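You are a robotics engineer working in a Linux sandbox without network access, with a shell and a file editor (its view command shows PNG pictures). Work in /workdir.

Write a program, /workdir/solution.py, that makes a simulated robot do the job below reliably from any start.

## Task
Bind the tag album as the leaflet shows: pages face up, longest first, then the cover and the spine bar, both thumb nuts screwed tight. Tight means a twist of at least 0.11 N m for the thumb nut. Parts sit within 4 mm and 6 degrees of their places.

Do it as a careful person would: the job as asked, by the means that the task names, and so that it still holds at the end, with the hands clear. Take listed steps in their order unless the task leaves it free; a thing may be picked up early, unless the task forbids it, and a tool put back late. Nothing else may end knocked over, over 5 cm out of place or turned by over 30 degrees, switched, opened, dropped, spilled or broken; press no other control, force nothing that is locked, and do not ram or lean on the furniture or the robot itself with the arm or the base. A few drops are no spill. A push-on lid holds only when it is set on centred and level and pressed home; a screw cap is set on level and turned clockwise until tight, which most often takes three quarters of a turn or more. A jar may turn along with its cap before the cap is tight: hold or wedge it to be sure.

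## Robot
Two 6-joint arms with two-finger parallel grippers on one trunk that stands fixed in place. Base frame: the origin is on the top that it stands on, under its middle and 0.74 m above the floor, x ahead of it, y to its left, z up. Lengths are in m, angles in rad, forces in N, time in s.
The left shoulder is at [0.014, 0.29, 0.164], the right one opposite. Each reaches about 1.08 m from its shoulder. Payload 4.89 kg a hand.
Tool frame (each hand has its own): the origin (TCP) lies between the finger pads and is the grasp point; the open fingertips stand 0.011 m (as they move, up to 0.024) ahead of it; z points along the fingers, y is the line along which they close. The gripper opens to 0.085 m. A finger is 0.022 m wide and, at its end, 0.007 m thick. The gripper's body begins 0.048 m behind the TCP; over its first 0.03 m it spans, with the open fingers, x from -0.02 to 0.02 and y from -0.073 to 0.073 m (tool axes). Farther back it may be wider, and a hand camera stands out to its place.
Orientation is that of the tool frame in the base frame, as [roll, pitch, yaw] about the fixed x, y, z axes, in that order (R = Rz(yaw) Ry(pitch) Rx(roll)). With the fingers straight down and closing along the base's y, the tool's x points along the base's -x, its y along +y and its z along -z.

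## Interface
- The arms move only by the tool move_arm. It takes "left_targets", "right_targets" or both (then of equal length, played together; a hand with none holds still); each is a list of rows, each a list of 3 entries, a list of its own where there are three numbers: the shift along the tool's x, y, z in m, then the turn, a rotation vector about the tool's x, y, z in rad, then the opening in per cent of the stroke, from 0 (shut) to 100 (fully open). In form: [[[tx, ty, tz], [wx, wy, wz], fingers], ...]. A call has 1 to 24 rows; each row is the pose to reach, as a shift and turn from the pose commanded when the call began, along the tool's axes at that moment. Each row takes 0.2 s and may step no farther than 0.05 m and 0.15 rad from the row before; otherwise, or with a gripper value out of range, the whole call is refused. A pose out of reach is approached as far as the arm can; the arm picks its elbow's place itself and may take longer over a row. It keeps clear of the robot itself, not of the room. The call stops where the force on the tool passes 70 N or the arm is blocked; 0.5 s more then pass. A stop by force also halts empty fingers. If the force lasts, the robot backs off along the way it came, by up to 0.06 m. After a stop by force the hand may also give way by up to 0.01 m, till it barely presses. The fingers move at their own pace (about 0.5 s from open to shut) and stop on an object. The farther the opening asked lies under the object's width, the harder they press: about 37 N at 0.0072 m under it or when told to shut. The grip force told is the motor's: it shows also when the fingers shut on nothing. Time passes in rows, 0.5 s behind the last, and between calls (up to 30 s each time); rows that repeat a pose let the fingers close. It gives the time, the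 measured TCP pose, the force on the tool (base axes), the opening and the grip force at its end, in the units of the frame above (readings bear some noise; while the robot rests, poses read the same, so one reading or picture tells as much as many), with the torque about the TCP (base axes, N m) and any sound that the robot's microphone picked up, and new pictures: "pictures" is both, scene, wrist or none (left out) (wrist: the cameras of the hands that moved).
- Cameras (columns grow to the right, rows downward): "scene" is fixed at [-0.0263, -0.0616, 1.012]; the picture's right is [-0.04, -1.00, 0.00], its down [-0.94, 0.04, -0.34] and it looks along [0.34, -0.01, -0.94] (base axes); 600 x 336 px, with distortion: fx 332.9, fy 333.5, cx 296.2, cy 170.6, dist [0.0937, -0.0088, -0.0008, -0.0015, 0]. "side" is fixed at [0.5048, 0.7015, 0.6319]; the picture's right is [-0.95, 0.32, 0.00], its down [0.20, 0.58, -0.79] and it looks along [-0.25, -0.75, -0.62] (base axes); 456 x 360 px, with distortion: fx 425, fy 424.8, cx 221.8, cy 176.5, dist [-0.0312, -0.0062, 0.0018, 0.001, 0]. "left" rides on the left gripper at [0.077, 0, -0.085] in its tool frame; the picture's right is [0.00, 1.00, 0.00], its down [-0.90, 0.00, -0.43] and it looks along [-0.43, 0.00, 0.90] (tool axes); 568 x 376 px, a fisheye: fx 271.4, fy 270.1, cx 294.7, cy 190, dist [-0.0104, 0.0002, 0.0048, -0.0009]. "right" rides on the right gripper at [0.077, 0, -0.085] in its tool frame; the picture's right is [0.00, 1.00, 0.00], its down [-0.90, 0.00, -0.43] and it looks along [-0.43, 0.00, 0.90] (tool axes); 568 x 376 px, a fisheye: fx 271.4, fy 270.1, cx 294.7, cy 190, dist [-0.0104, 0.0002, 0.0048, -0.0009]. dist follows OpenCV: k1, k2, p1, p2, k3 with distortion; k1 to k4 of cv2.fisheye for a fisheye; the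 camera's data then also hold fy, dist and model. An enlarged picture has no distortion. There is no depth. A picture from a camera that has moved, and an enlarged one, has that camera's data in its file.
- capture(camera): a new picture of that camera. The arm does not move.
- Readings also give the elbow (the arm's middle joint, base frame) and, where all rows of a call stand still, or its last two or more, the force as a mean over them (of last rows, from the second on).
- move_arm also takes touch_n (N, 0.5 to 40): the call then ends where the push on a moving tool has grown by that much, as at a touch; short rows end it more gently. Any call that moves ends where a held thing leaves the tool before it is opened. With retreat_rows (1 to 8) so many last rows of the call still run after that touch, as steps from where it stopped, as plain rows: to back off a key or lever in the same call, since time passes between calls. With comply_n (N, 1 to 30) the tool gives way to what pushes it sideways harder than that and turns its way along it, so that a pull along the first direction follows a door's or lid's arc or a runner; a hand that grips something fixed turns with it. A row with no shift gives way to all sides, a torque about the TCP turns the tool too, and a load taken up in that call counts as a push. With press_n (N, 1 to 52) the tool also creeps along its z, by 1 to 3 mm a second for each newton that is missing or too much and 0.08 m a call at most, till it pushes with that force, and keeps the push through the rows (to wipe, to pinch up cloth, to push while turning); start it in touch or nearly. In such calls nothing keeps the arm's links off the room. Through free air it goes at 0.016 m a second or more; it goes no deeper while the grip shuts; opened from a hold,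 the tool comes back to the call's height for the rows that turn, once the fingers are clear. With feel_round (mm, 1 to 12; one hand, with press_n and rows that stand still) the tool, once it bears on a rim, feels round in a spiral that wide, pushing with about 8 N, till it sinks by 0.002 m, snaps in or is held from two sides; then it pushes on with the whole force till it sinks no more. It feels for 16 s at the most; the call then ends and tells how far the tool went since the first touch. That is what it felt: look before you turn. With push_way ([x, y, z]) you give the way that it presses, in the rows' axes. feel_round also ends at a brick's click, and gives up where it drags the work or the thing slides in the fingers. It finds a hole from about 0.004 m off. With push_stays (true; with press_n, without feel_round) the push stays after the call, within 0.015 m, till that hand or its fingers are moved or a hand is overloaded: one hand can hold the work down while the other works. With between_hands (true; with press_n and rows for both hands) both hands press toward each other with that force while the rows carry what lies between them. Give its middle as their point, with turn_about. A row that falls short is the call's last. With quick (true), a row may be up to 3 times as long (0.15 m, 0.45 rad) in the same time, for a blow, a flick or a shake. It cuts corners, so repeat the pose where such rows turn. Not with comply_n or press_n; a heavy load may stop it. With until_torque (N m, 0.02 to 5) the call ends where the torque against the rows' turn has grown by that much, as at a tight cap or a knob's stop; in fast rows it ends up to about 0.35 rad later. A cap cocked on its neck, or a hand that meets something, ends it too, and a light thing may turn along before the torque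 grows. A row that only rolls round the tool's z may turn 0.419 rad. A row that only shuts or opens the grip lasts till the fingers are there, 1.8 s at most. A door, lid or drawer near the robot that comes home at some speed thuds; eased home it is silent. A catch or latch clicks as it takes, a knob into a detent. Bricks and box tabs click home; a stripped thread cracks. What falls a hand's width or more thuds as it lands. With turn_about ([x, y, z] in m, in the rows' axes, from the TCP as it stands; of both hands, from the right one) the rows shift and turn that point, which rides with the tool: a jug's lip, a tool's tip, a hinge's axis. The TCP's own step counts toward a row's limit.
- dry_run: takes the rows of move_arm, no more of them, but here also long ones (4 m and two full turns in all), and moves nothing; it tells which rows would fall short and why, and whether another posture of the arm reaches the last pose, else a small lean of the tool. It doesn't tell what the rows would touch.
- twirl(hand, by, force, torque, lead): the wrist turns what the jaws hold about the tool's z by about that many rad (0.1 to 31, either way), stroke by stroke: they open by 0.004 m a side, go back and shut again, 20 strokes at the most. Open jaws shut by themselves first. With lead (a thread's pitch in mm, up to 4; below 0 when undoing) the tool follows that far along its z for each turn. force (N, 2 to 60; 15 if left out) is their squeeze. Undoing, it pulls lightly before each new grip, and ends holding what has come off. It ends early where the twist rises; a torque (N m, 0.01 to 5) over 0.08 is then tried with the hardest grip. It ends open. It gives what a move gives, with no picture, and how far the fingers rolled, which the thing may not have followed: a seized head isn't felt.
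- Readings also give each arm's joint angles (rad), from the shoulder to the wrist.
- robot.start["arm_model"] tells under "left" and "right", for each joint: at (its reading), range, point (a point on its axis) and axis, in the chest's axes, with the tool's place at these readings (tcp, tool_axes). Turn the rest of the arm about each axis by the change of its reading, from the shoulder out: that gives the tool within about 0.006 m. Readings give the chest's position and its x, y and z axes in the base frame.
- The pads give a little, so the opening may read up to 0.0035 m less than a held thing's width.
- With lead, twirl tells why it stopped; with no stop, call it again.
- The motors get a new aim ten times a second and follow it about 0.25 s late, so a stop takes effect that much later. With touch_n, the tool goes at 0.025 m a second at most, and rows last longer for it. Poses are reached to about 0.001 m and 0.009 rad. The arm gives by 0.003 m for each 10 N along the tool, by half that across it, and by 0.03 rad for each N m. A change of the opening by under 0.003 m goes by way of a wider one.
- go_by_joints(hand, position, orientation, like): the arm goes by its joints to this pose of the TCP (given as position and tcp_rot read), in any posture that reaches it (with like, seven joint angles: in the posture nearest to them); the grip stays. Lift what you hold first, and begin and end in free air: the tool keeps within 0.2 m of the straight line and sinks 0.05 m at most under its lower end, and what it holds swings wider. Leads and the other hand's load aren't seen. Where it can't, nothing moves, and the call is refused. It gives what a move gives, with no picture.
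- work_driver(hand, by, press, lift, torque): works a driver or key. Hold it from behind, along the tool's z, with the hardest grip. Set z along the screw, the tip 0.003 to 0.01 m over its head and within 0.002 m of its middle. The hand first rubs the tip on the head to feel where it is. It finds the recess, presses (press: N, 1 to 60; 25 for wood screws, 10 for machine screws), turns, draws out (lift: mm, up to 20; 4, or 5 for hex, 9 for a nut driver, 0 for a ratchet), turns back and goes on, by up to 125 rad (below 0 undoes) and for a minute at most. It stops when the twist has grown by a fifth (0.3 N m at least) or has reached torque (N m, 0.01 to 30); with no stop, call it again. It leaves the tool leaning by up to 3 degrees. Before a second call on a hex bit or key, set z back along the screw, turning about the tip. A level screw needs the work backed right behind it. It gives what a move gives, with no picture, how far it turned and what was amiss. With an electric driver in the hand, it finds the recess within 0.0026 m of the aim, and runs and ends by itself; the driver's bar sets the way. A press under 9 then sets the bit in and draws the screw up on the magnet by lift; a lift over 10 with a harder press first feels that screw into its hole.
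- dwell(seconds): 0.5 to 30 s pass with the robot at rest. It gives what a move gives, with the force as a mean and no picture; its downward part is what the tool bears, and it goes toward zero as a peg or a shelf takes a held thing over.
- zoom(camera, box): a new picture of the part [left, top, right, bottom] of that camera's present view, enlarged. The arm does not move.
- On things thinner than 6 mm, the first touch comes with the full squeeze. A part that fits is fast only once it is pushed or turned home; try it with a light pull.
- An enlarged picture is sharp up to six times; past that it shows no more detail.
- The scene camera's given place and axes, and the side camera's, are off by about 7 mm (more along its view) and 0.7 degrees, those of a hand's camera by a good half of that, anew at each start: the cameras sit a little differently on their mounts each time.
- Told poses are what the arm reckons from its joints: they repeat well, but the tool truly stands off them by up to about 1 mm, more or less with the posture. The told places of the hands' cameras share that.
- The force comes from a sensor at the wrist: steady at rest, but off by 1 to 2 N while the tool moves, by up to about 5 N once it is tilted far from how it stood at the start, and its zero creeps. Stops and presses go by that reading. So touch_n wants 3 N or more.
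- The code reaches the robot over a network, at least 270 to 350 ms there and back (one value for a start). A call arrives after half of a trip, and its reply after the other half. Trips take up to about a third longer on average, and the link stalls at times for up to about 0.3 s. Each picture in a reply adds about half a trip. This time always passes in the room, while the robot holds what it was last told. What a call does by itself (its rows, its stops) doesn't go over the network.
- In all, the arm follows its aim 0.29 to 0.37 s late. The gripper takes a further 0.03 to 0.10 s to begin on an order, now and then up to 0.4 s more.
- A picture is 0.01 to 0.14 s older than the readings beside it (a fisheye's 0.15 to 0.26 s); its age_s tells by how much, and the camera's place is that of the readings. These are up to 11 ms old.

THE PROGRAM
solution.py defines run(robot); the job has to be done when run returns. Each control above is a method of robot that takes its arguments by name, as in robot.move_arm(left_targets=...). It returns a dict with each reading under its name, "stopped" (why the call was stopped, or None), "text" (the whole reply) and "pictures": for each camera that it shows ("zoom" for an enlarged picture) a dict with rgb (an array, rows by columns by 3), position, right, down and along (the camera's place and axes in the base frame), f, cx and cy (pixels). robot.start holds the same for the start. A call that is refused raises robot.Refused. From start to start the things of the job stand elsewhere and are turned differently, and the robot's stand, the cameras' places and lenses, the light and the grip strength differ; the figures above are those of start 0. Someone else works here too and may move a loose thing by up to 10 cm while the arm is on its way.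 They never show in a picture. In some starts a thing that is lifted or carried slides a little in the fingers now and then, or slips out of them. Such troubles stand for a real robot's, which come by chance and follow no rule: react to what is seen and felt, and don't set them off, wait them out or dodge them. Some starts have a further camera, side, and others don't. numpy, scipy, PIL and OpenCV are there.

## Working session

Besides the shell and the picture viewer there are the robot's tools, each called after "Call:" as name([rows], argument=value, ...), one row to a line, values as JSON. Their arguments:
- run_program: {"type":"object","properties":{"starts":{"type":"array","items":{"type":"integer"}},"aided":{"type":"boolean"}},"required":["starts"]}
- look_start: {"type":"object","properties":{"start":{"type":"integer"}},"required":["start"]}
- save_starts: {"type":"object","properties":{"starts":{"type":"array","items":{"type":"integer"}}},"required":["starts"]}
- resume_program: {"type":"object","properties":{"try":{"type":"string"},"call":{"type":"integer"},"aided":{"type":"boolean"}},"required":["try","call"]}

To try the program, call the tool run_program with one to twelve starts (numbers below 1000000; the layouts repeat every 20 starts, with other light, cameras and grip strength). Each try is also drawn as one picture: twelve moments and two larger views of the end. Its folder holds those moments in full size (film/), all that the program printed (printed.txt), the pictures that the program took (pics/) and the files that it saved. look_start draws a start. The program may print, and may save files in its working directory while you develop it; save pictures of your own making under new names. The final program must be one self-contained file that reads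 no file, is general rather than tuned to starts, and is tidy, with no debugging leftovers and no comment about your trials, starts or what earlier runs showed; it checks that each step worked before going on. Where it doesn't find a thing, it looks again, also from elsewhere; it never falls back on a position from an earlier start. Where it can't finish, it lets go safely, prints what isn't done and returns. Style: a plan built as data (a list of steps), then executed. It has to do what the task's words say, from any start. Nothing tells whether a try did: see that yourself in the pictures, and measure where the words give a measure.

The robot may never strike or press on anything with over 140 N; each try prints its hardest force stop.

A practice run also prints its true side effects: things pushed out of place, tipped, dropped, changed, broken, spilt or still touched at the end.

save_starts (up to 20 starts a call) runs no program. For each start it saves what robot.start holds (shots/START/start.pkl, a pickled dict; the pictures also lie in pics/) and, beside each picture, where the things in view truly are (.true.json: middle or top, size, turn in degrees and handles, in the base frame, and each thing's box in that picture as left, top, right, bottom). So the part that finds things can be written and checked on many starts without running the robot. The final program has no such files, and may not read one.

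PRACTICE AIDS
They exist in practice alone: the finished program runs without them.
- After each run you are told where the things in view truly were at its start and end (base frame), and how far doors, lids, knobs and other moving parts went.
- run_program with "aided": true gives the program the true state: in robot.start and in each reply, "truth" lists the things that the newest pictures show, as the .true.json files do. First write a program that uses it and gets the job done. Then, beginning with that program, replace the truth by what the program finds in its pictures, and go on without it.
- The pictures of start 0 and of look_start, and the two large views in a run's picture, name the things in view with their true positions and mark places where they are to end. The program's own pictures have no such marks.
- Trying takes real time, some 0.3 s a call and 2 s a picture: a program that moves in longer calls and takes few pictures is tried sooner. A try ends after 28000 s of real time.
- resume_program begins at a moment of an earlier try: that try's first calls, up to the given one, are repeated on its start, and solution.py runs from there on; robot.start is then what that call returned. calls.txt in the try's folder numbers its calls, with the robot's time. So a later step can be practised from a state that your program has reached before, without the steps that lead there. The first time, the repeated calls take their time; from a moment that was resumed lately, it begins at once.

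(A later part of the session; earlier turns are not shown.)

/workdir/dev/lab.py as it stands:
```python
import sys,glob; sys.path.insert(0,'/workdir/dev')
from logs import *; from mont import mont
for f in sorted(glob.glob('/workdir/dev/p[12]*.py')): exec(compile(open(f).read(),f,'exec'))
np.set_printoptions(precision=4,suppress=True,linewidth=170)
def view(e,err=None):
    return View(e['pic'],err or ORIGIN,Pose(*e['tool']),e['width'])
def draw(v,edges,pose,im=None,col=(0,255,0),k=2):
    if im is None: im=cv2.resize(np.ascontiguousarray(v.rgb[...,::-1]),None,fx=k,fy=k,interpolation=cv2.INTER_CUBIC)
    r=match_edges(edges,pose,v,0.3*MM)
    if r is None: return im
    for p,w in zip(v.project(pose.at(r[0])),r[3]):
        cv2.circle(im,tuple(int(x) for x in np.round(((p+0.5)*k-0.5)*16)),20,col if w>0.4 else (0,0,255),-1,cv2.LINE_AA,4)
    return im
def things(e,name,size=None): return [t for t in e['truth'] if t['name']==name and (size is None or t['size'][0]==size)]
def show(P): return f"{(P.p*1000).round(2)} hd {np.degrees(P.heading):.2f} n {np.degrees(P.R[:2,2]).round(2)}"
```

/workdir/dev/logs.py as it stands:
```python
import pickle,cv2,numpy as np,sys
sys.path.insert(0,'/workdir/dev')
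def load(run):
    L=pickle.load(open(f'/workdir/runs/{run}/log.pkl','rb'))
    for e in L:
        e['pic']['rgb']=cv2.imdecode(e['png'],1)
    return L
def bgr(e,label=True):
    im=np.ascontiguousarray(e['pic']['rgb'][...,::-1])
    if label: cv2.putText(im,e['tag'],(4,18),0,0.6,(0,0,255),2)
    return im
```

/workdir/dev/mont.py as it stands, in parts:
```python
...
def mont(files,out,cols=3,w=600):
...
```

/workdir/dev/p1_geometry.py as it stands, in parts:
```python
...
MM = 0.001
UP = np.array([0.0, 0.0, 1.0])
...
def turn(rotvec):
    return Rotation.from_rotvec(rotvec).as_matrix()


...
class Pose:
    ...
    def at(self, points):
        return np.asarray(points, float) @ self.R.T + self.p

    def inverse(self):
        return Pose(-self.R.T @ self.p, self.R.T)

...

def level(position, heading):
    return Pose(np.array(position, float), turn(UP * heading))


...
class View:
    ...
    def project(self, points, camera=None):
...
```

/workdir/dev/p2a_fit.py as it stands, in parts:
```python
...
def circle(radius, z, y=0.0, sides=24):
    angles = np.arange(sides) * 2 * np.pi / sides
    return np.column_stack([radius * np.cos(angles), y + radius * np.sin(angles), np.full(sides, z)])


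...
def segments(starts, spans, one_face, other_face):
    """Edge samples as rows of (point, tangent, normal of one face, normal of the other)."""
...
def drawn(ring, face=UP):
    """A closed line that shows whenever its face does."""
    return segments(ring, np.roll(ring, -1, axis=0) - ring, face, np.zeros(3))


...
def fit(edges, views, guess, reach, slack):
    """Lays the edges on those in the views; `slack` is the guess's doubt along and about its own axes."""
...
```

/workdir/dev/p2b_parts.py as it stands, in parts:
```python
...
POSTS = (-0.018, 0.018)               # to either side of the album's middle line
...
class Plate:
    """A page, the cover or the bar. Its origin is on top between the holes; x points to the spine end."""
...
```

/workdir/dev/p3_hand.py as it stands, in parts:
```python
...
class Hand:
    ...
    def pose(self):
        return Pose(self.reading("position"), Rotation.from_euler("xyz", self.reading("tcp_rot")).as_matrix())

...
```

```bash
cd /workdir && ls -la /tmp/bars.pkl runs/012_start*/log.pkl && python3 - <<'E'
import pickle,cv2,numpy as np
B=pickle.load(open('/tmp/bars.pkl','rb'))
print(type(B),len(B)); 
e=B[0]; print(type(e), e.keys() if isinstance(e,dict) else [type(x) for x in e])
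E
```

```text
-rw-r--r-- 1 agent agent  27773746 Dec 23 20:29 /tmp/bars.pkl
-rw-r--r-- 1 agent agent  37350700 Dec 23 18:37 runs/012_start1/log.pkl
-rw-r--r-- 1 agent agent  59582945 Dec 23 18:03 runs/012_start10/log.pkl
-rw-r--r-- 1 agent agent 159416612 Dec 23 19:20 runs/012_start6/log.pkl
<class 'list'> 21
<class 'dict'> dict_keys(['tag', 'pic', 'png', 'tool', 'truth', 'width', 'err', 'run'])
```

```bash
cd /workdir && python3 - <<'E'
exec(open('dev/lab.py').read())
B=pickle.load(open('/tmp/bars.pkl','rb'))
for i,e in enumerate(B): print(i,e['run'],e['tag'],e['pic']['rgb'].shape if 'rgb' in e['pic'] else None, e['width'])
ims=[bgr(e) for e in B]
mont([ims[i] for i in (0,1,2,5,7,8)],'/tmp/a.png',3,620)
E
```

```text
0 012_start1 35 stack/locate_plate/view_of (568, 568, 3) 0.0848
1 012_start1 36 carry_out/stack/thread_plate (568, 568, 3) 0.056
2 012_start1 37 carry_out/stack/thread_plate (568, 568, 3) 0.056
3 012_start1 38 carry_out/stack/thread_plate (568, 568, 3) 0.056
4 012_start1 39 carry_out/stack/thread_plate (568, 568, 3) 0.056
5 012_start1 40 stack/g/view_album (568, 568, 3) 0.0664
6 012_start1 41 stack/locate_plate/view_of (568, 568, 3) 0.0851
7 012_start1 47 stack/locate_plate/view_of (568, 568, 3) 0.0851
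8 012_start1 49 stack/g/view_album (568, 568, 3) 0.0652
9 012_start6 35 stack/locate_plate/view_of (568, 568, 3) 0.0847
10 012_start6 36 carry_out/stack/thread_plate (568, 568, 3) 0.0559
11 012_start6 37 carry_out/stack/thread_plate (568, 568, 3) 0.0559
12 012_start6 38 carry_out/stack/thread_plate (568, 568, 3) 0.0559
13 012_start6 39 carry_out/stack/thread_plate (568, 568, 3) 0.0559
14 012_start6 40 stack/g/view_album (568, 568, 3) 0.0662
15 012_start10 44 stack/locate_plate/view_of (568, 568, 3) 0.0848
16 012_start10 45 carry_out/stack/thread_plate (568, 568, 3) 0.056
17 012_start10 46 carry_out/stack/thread_plate (568, 568, 3) 0.056
18 012_start10 47 carry_out/stack/thread_plate (568, 568, 3) 0.056
19 012_start10 48 carry_out/stack/thread_plate (568, 568, 3) 0.056
20 012_start10 49 stack/g/view_album (568, 568, 3) 0.0664
```

View /tmp/a.png

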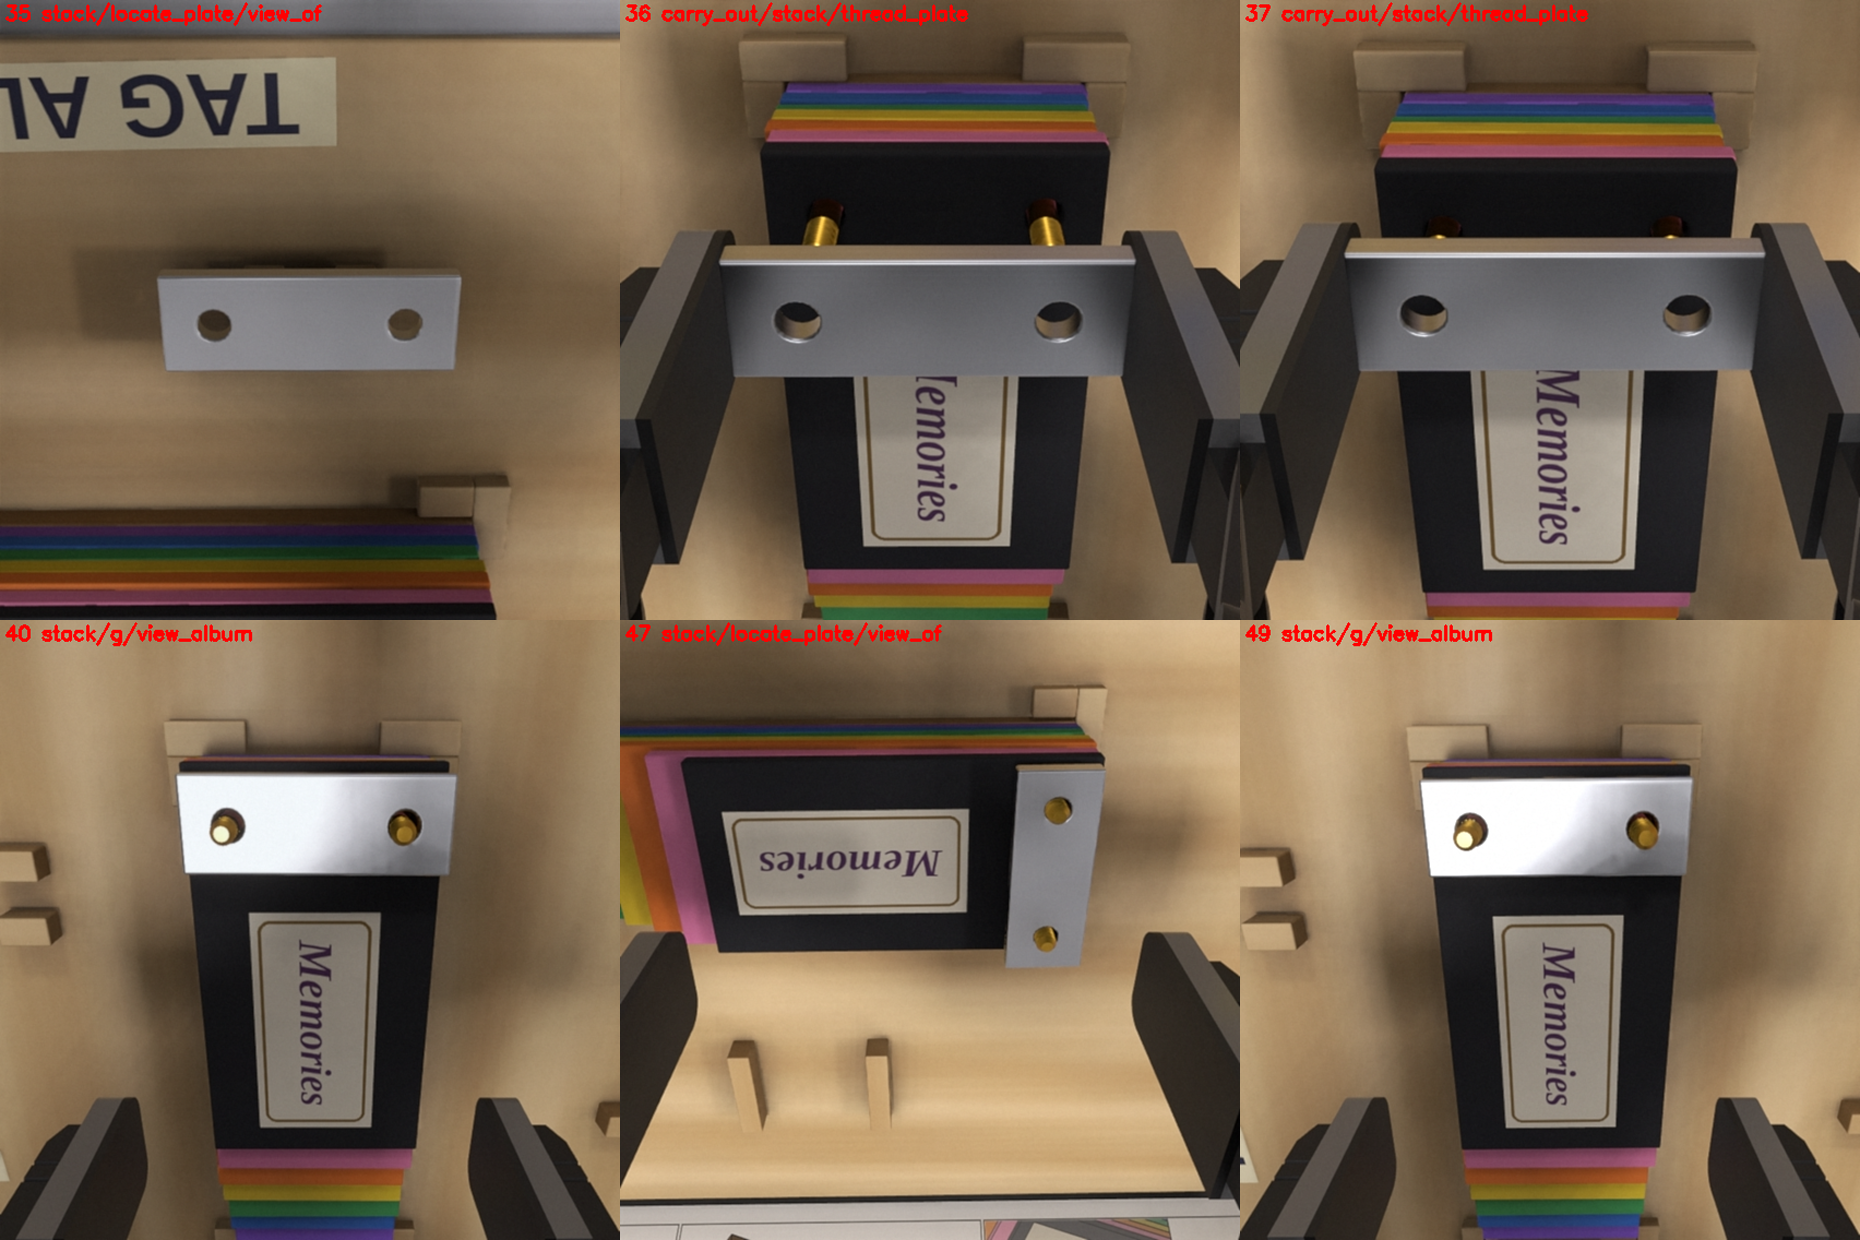

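```bash
cd /workdir && python3 - <<'E'
exec(open('dev/lab.py').read())
B=pickle.load(open('/tmp/bars.pkl','rb'))
off={'012_start1':np.array([-1,.4,-.4]),'012_start6':np.array([-.2,-.95,-1.15]),'012_start10':np.array([-.1,.8,-.9])}
def holes(r,z=0): return [drawn(circle(r,z,y,32)) for y in POSTS]
def sides(w,z=0,L=0.05): return [segments(np.array([[x,-L/2,z]]),np.array([[0,L,0]]),UP,np.zeros(3)) for x in (-w/2,w/2)]
def ends(L,w=0.016,z=0): return [segments(np.array([[-w/2,y,z]]),np.array([[w,0,0]]),UP,np.zeros(3)) for y in (-L/2,L/2)]
models={'cur':Plate('bar',0.0197,lip=0.00985).edges,
 'holes3.0':np.concatenate(holes(.003)),'holes3.15':np.concatenate(holes(.00315)),'holes3.3':np.concatenate(holes(.0033)),
 'h+s19.7':np.concatenate(holes(.0033)+sides(.0197)),'h+s19.3':np.concatenate(holes(.0033)+sides(.0193)),
 'h3.15+s19.3':np.concatenate(holes(.00315)+sides(.0193)),
 'h+s19.4+e55':np.concatenate(holes(.0033)+sides(.0194)+ends(.055)),
 }
for name,E in models.items():
    out=[];hx=[]
    for i,e in enumerate(B):
        if 'thread' not in e['tag']: continue
        v=view(e,Pose(*e['err'])); t=things(e,'spine bar')[0]
        c=np.array(t['centre'])+off[e['run']]*MM
        g=Pose(c+0.002*UP,v.tool.R@turn([np.pi,0,0]))
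        m=fit(E,[v],g,1.5*MM,(0.02,0.02,0.02,0.01,0.01,0.02))
        out.append(np.r_[(m.pose.at([0,0,-0.002])-c)/MM,m.support]); hx.append((v.tool.inverse()@m.pose).p[0]/MM)
    out=np.array(out); print(name,'mean',out.mean(0).round(2),'sd',out.std(0).round(2),'held x',np.round(hx,1))
E
```

```text
cur mean [-0.07 -1.44 -0.76  0.83] sd [0.34 0.38 0.34 0.02] held x [-1.7 -1.7 -1.6 -1.7 -2.3 -2.1 -2.  -1.8 -0.2 -0.3 -0.1 -0.2]
holes3.0 mean [-0.08  0.1   0.75  0.84] sd [0.34 0.37 0.23 0.02] held x [-0.  -0.1 -0.  -0.2 -0.7 -0.5 -0.3 -0.2  1.2  1.1  1.3  1.3]
holes3.15 mean [-0.07 -0.13  0.48  0.91] sd [0.35 0.36 0.26 0.01] held x [-0.3 -0.3 -0.2 -0.4 -0.9 -0.8 -0.7 -0.5  1.   0.9  1.   1.1]
holes3.3 mean [-0.05 -0.82 -0.22  0.9 ] sd [0.35 0.35 0.27 0.03] held x [-0.7 -1.1 -1.  -1.2 -1.6 -1.5 -1.3 -1.2  0.4  0.3  0.3  0.2]
h+s19.7 mean [-0.03 -0.56  0.15  0.83] sd [0.34 0.76 0.91 0.05] held x [ 0.2 -1.4 -1.3 -1.5 -1.9 -1.7 -1.6 -1.5  2.1  0.1  1.5  1.8]
h+s19.3 mean [-0.06 -0.74  0.1   0.86] sd [0.34 0.36 0.3  0.02] held x [-0.9 -1.1 -0.9 -1.1 -1.5 -1.4 -1.2 -1.1  0.5  0.5  0.6  0.5]
h3.15+s19.3 mean [-0.06 -0.41  0.47  0.83] sd [0.37 0.34 0.29 0.02] held x [-0.5 -0.7 -0.7 -0.8 -1.1 -1.1 -0.9 -0.8  0.9  0.7  0.8  0.8]
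h+s19.4+e55 mean [-0.06 -0.55  0.36  0.84] sd [0.34 0.37 0.29 0.03] held x [-0.7 -0.8 -0.7 -0.8 -1.4 -1.2 -1.1 -0.9  0.6  0.6  0.7  0.7]
```

```bash
cd /workdir && grep -E "nut None sup 0\.(6[89]|[789])" runs/012_start*/printed.txt | cut -c1-120 | head -30; grep -n -E "trouble|done:" runs/012_start6/printed.txt | cut -c1-150 | tail -15; grep -n -E "trouble|done:" runs/012_start1/printed.txt | cut -c1-150 | tail -12
```

```text
runs/012_start6/printed.txt:   [2008s #1024] pic100 nut None sup 0.94 
runs/012_start6/printed.txt:   [2112s #1124] pic157 nut None sup 0.94 
runs/012_start6/printed.txt:   [2212s #1219] pic213 nut None sup 0.94 
runs/012_start6/printed.txt:   [2311s #1314] pic268 nut None sup 0.94 
runs/012_start6/printed.txt:   [2407s #1403] pic319 nut None sup 0.94 
runs/012_start6/printed.txt:   [2515s #1507] pic381 nut None sup 0.94 
runs/012_start6/printed.txt:   [2614s #1602] pic437 nut None sup 0.93 
runs/012_start6/printed.txt:   [2652s #1639] pic458 nut None sup 0.68 
83:done: put the spine bar on
94:trouble (screw the first nut tight): the views of the nut do not agree
101:trouble (screw the first nut tight): the part slipped out of the fingers
188:trouble (screw the first nut tight): the nut does not get tight
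267:done: screw the first nut tight
345:trouble (screw the second nut tight): the nut does not get tight
377:trouble (screw the second nut tight): no loose nut is to be found
410:trouble (screw the second nut tight): no loose nut is to be found
442:trouble (screw the second nut tight): no loose nut is to be found
471:trouble (screw the second nut tight): no loose nut is to be found
509:trouble (screw the second nut tight): no loose nut is to be found
542:trouble (screw the second nut tight): no loose nut is to be found
576:trouble (screw the second nut tight): no loose nut is to be found
578:done: let go
579:done: take the hand away
89:trouble (put the spine bar on): the bar is not to be found
94:done: put the spine bar on
98:trouble (screw the first nut tight): the right hand did not get to [ 0.161 -0.106  0.095]: stopped in row 13 (right hand): the arm was blocked (for
103:trouble (screw the first nut tight): the fingers have not caught the part
108:trouble (screw the first nut tight): the right hand did not get to [ 0.16  -0.109  0.095]: stopped in row 4 (right hand): the arm was blocked (for
112:trouble (screw the first nut tight): the right hand did not get to [ 0.16  -0.109  0.095]: stopped in row 9 (right hand): the arm was blocked (for
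116:trouble (screw the first nut tight): the right hand did not get to [ 0.161 -0.106  0.095]: stopped in row 7 (right hand): the arm was blocked (for
121:trouble (screw the first nut tight): the right hand did not get to [ 0.161 -0.107  0.095]: stopped in row 13 (right hand): the arm was blocked (fo
199:trouble (screw the first nut tight): the nut does not get tight
295:trouble (screw the first nut tight): the nut does not get tight
297:done: let go
298:done: take the hand away
```

```bash
cd /workdir && cat > /tmp/ex.py <<'E'
import pickle,sys
out=[]
for run in ('012_start1','012_start6','012_start10'):
    L=pickle.load(open(f'/workdir/runs/{run}/log.pkl','rb'))
    n={'012_start1':140,'012_start6':160,'012_start10':100}[run]
    for e in L[:n]: e['run']=run
    pickle.dump(L[:n],open(f'/tmp/{run}.pkl','wb')); del L
E
python3 /tmp/ex.py; python3 - <<'E'
exec(open('/workdir/dev/lab.py').read())
L=pickle.load(open('/tmp/012_start6.pkl','rb'))
ims=[]
for i in (48,49,57,62,63,67,69,73,99,100,101,157):
    e=L[i]; e['pic']['rgb']=cv2.imdecode(e['png'],1); ims.append(bgr(e))
mont(ims,'/tmp/a.png',4,420)
E
```

```text
(no output)
```

View /tmp/a.png

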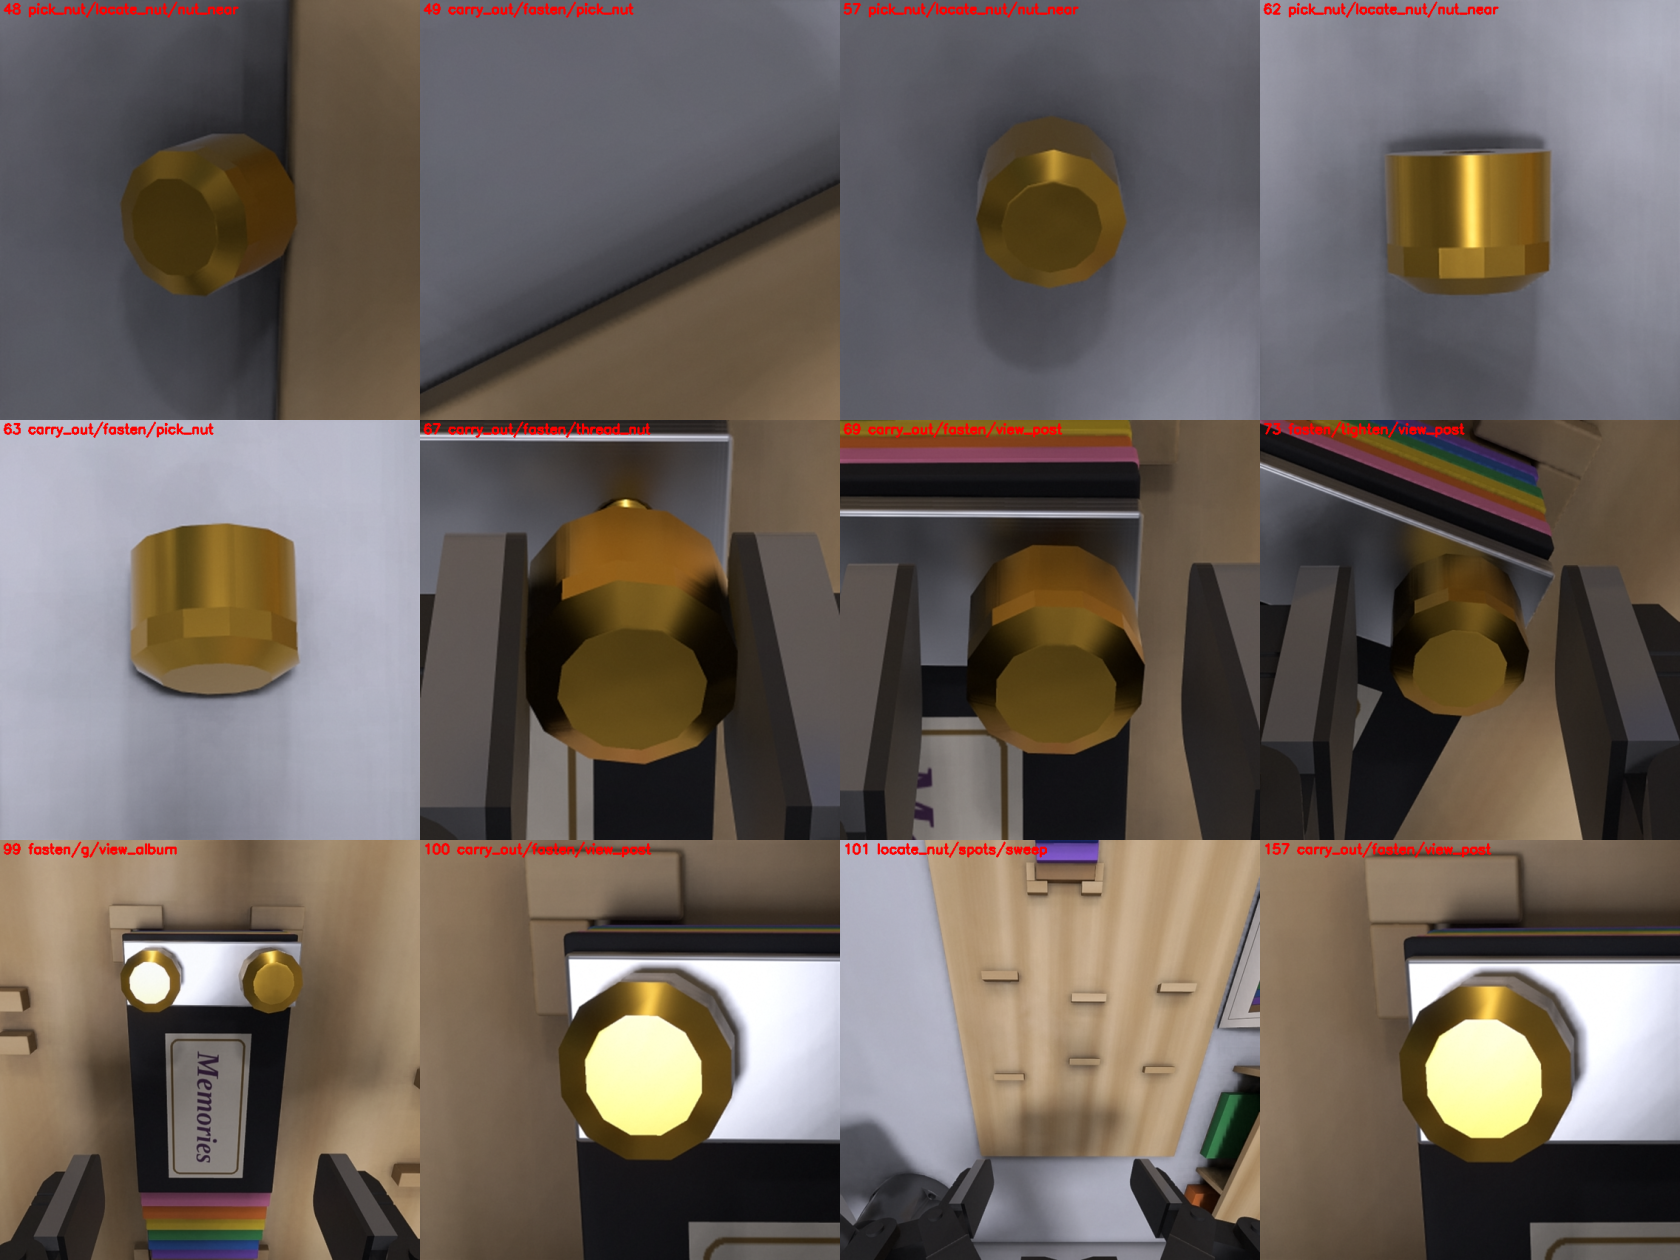

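```bash
cd /workdir && ls shots/9/pics shots/17/pics shots/0/pics && python3 - <<'E'
exec(open('/workdir/dev/lab.py').read())
import json
ims=[]
for n in (0,9,17,15,1,4):
    S=pickle.load(open(f'shots/{n}/start.pkl','rb'))
    for cam in ('scene','side'):
        if cam not in S['pictures']: continue
        p=S['pictures'][cam]
        R=np.column_stack([p[k] for k in ('right','down','along')])
        def proj(P):
            l=(np.array(P,float)-p['position'])@R
            uv,_=cv2.projectPoints(l.reshape(-1,3),np.zeros(3),np.zeros(3),np.array([[p['f'],0,p['cx']],[0,p.get('fy',p['f']),p['cy']],[0,0,1.]]),np.array(p['dist'],float))
            return uv.reshape(-1,2)
        k=5
        im=cv2.resize(np.ascontiguousarray(p['rgb'][...,::-1]),None,fx=k,fy=k,interpolation=cv2.INTER_CUBIC)
        for z,col in ((0,(0,255,0)),(0.1,(0,0,255))):
            q=proj([[0.06,0.03,z],[0.06,-0.03,z],[-0.1,-0.03,z],[-0.1,0.03,z]])
            cv2.polylines(im,[np.int32((q+.5)*k)],True,col,1)
        c=np.int32(proj([[0.03,0,0.05]])[0]*k)
        im=np.pad(im,((400,400),(400,400),(0,0)))
        im=np.ascontiguousarray(im[c[1]+100:c[1]+700,c[0]+100:c[0]+700])
        if im.shape[:2]==(600,600):
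            cv2.putText(im,f'{n} {cam}',(5,20),0,0.7,(0,0,255),2); ims.append(im)
mont(ims,'/tmp/a.png',4,450)
E
```

```text
shots/0/pics:
000_left.json
000_left.png
000_left.true.json
000_right.json
000_right.png
000_right.true.json
000_scene.json
000_scene.png
000_scene.true.json
000_side.json
000_side.png
000_side.true.json

shots/17/pics:
000_left.json
000_left.png
000_left.true.json
000_right.json
000_right.png
000_right.true.json
000_scene.json
000_scene.png
000_scene.true.json
000_side.json
000_side.png
000_side.true.json

shots/9/pics:
000_left.json
000_left.png
000_left.true.json
000_right.json
000_right.png
000_right.true.json
000_scene.json
000_scene.png
000_scene.true.json
000_side.json
000_side.png
000_side.true.json
```

View /tmp/a.png

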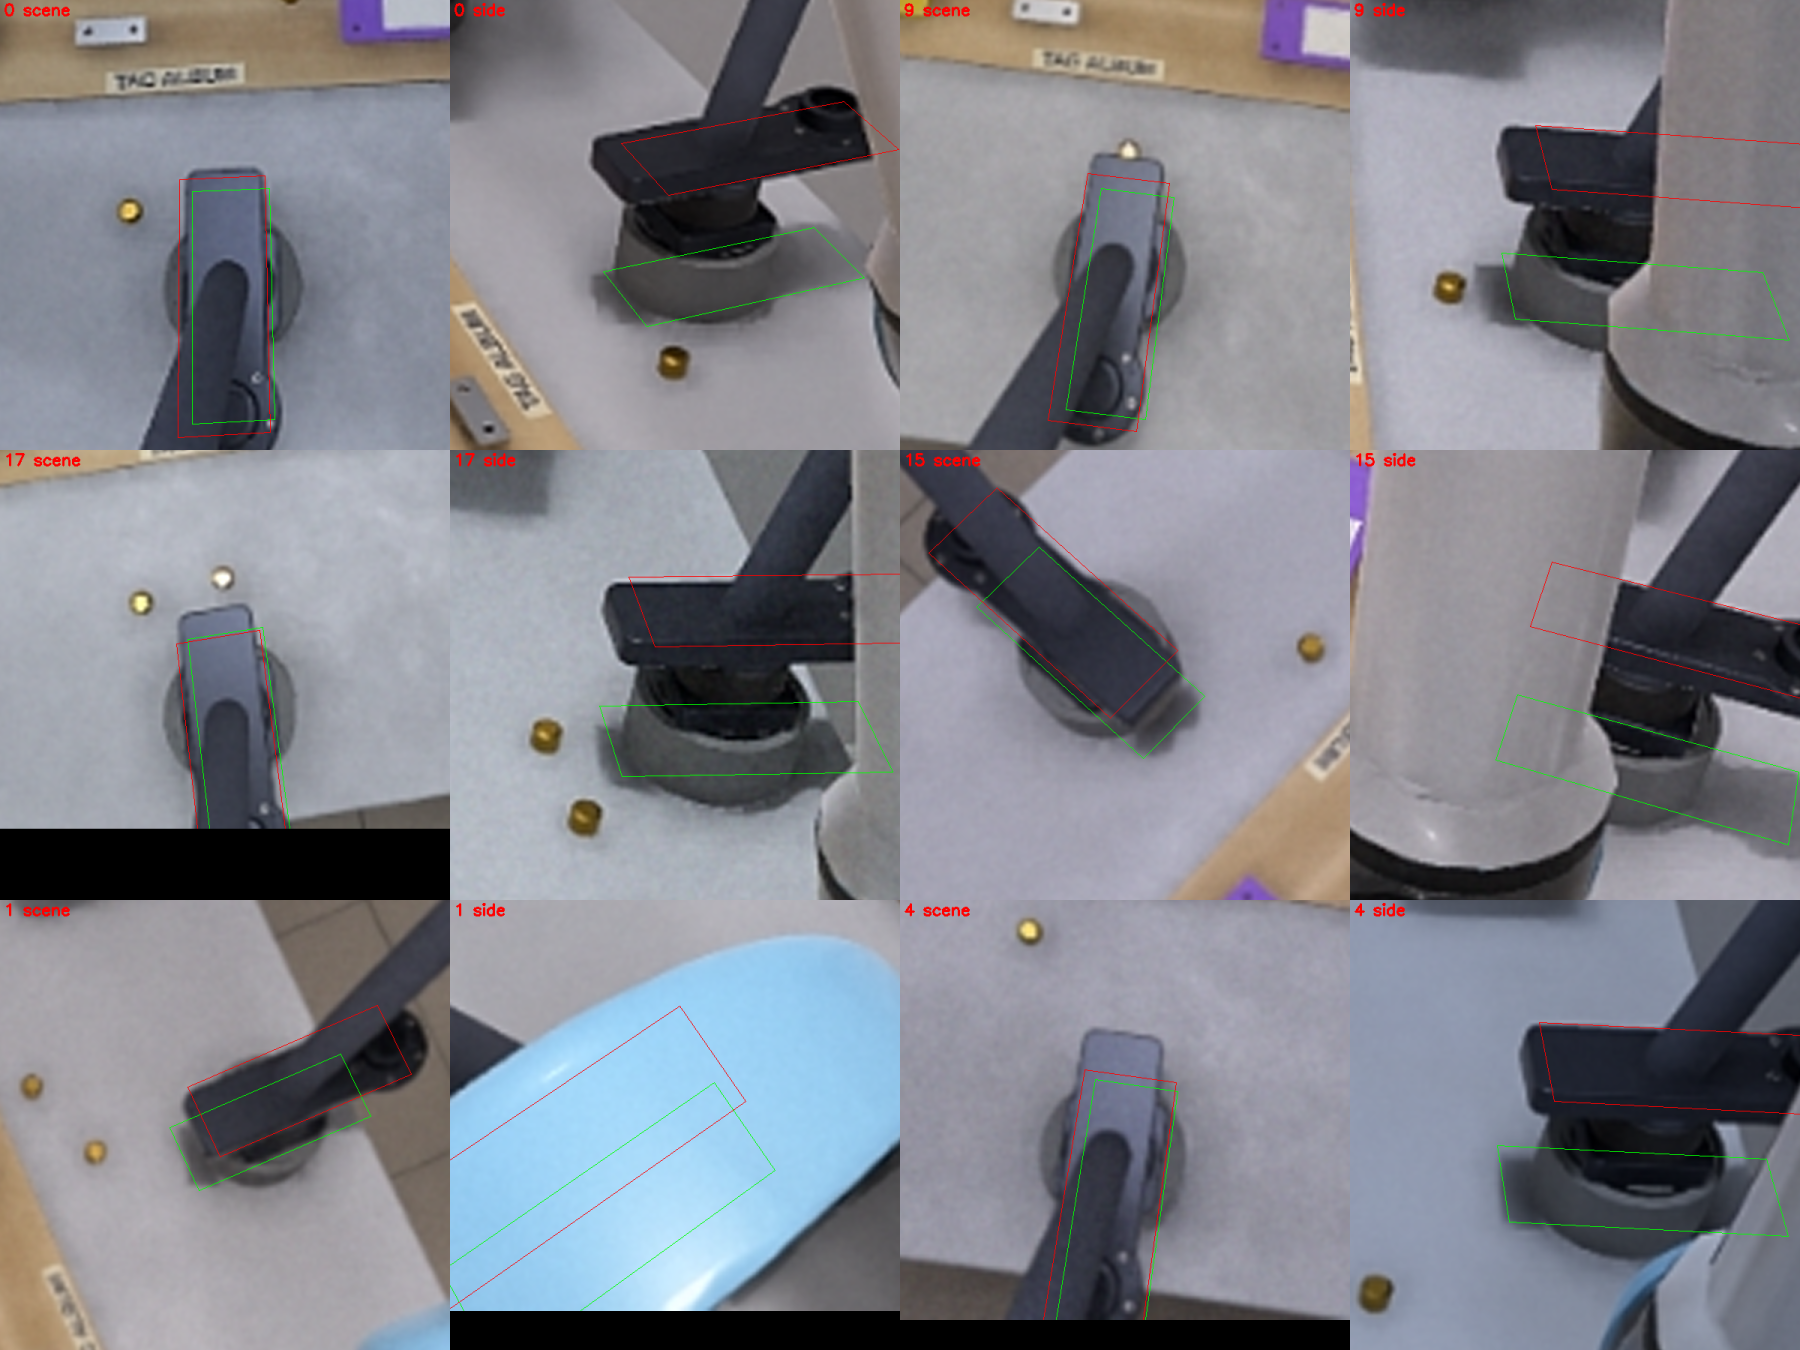

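```bash
cd /workdir && python3 - <<'E'
exec(open('/workdir/dev/lab.py').read())
L=pickle.load(open('/tmp/012_start6.pkl','rb'))
homes=[(0.255,-0.12,0.16),(0.355,0.31,0.15),(0.455,-0.12,0.14),(0.255,0.31,0.13),(0.355,-0.12,0.12),(0.455,0.31,0.11),(0.44,0.095,0.10)]
ims=[]
for i,e in enumerate(L[:112]):
    if i>95 and 'sweep' in e['tag'] and len(ims)<4:
        e['pic']['rgb']=cv2.imdecode(e['png'],1); v=view(e,Pose(*e['err']))
        k=2; im=cv2.resize(bgr(e),None,fx=k,fy=k,interpolation=cv2.INTER_CUBIC)
        def line(a,b,c=(0,0,255)):
            q=(v.project(np.linspace(a,b,30))+.5)*k
            cv2.polylines(im,[np.int32(q)],False,c,1)
        for x,y,l in homes:
            for s in (-1,1): line([x-0.015,y+s*l/4,0.016],[x+0.015,y+s*l/4,0.016])
        for s in (-1,1): line([0.245-0.008,0.145+s*0.009,0.016],[0.245+0.008,0.145+s*0.009,0.016])
        line([0.195,-0.305,0.007],[0.195,0.495,0.007],(0,255,0)); line([0.515,-0.305,0.007],[0.515,0.495,0.007],(0,255,0))
        ims.append(im)
mont(ims,'/tmp/a.png',2,900)
E
```

```text
(no output)
```

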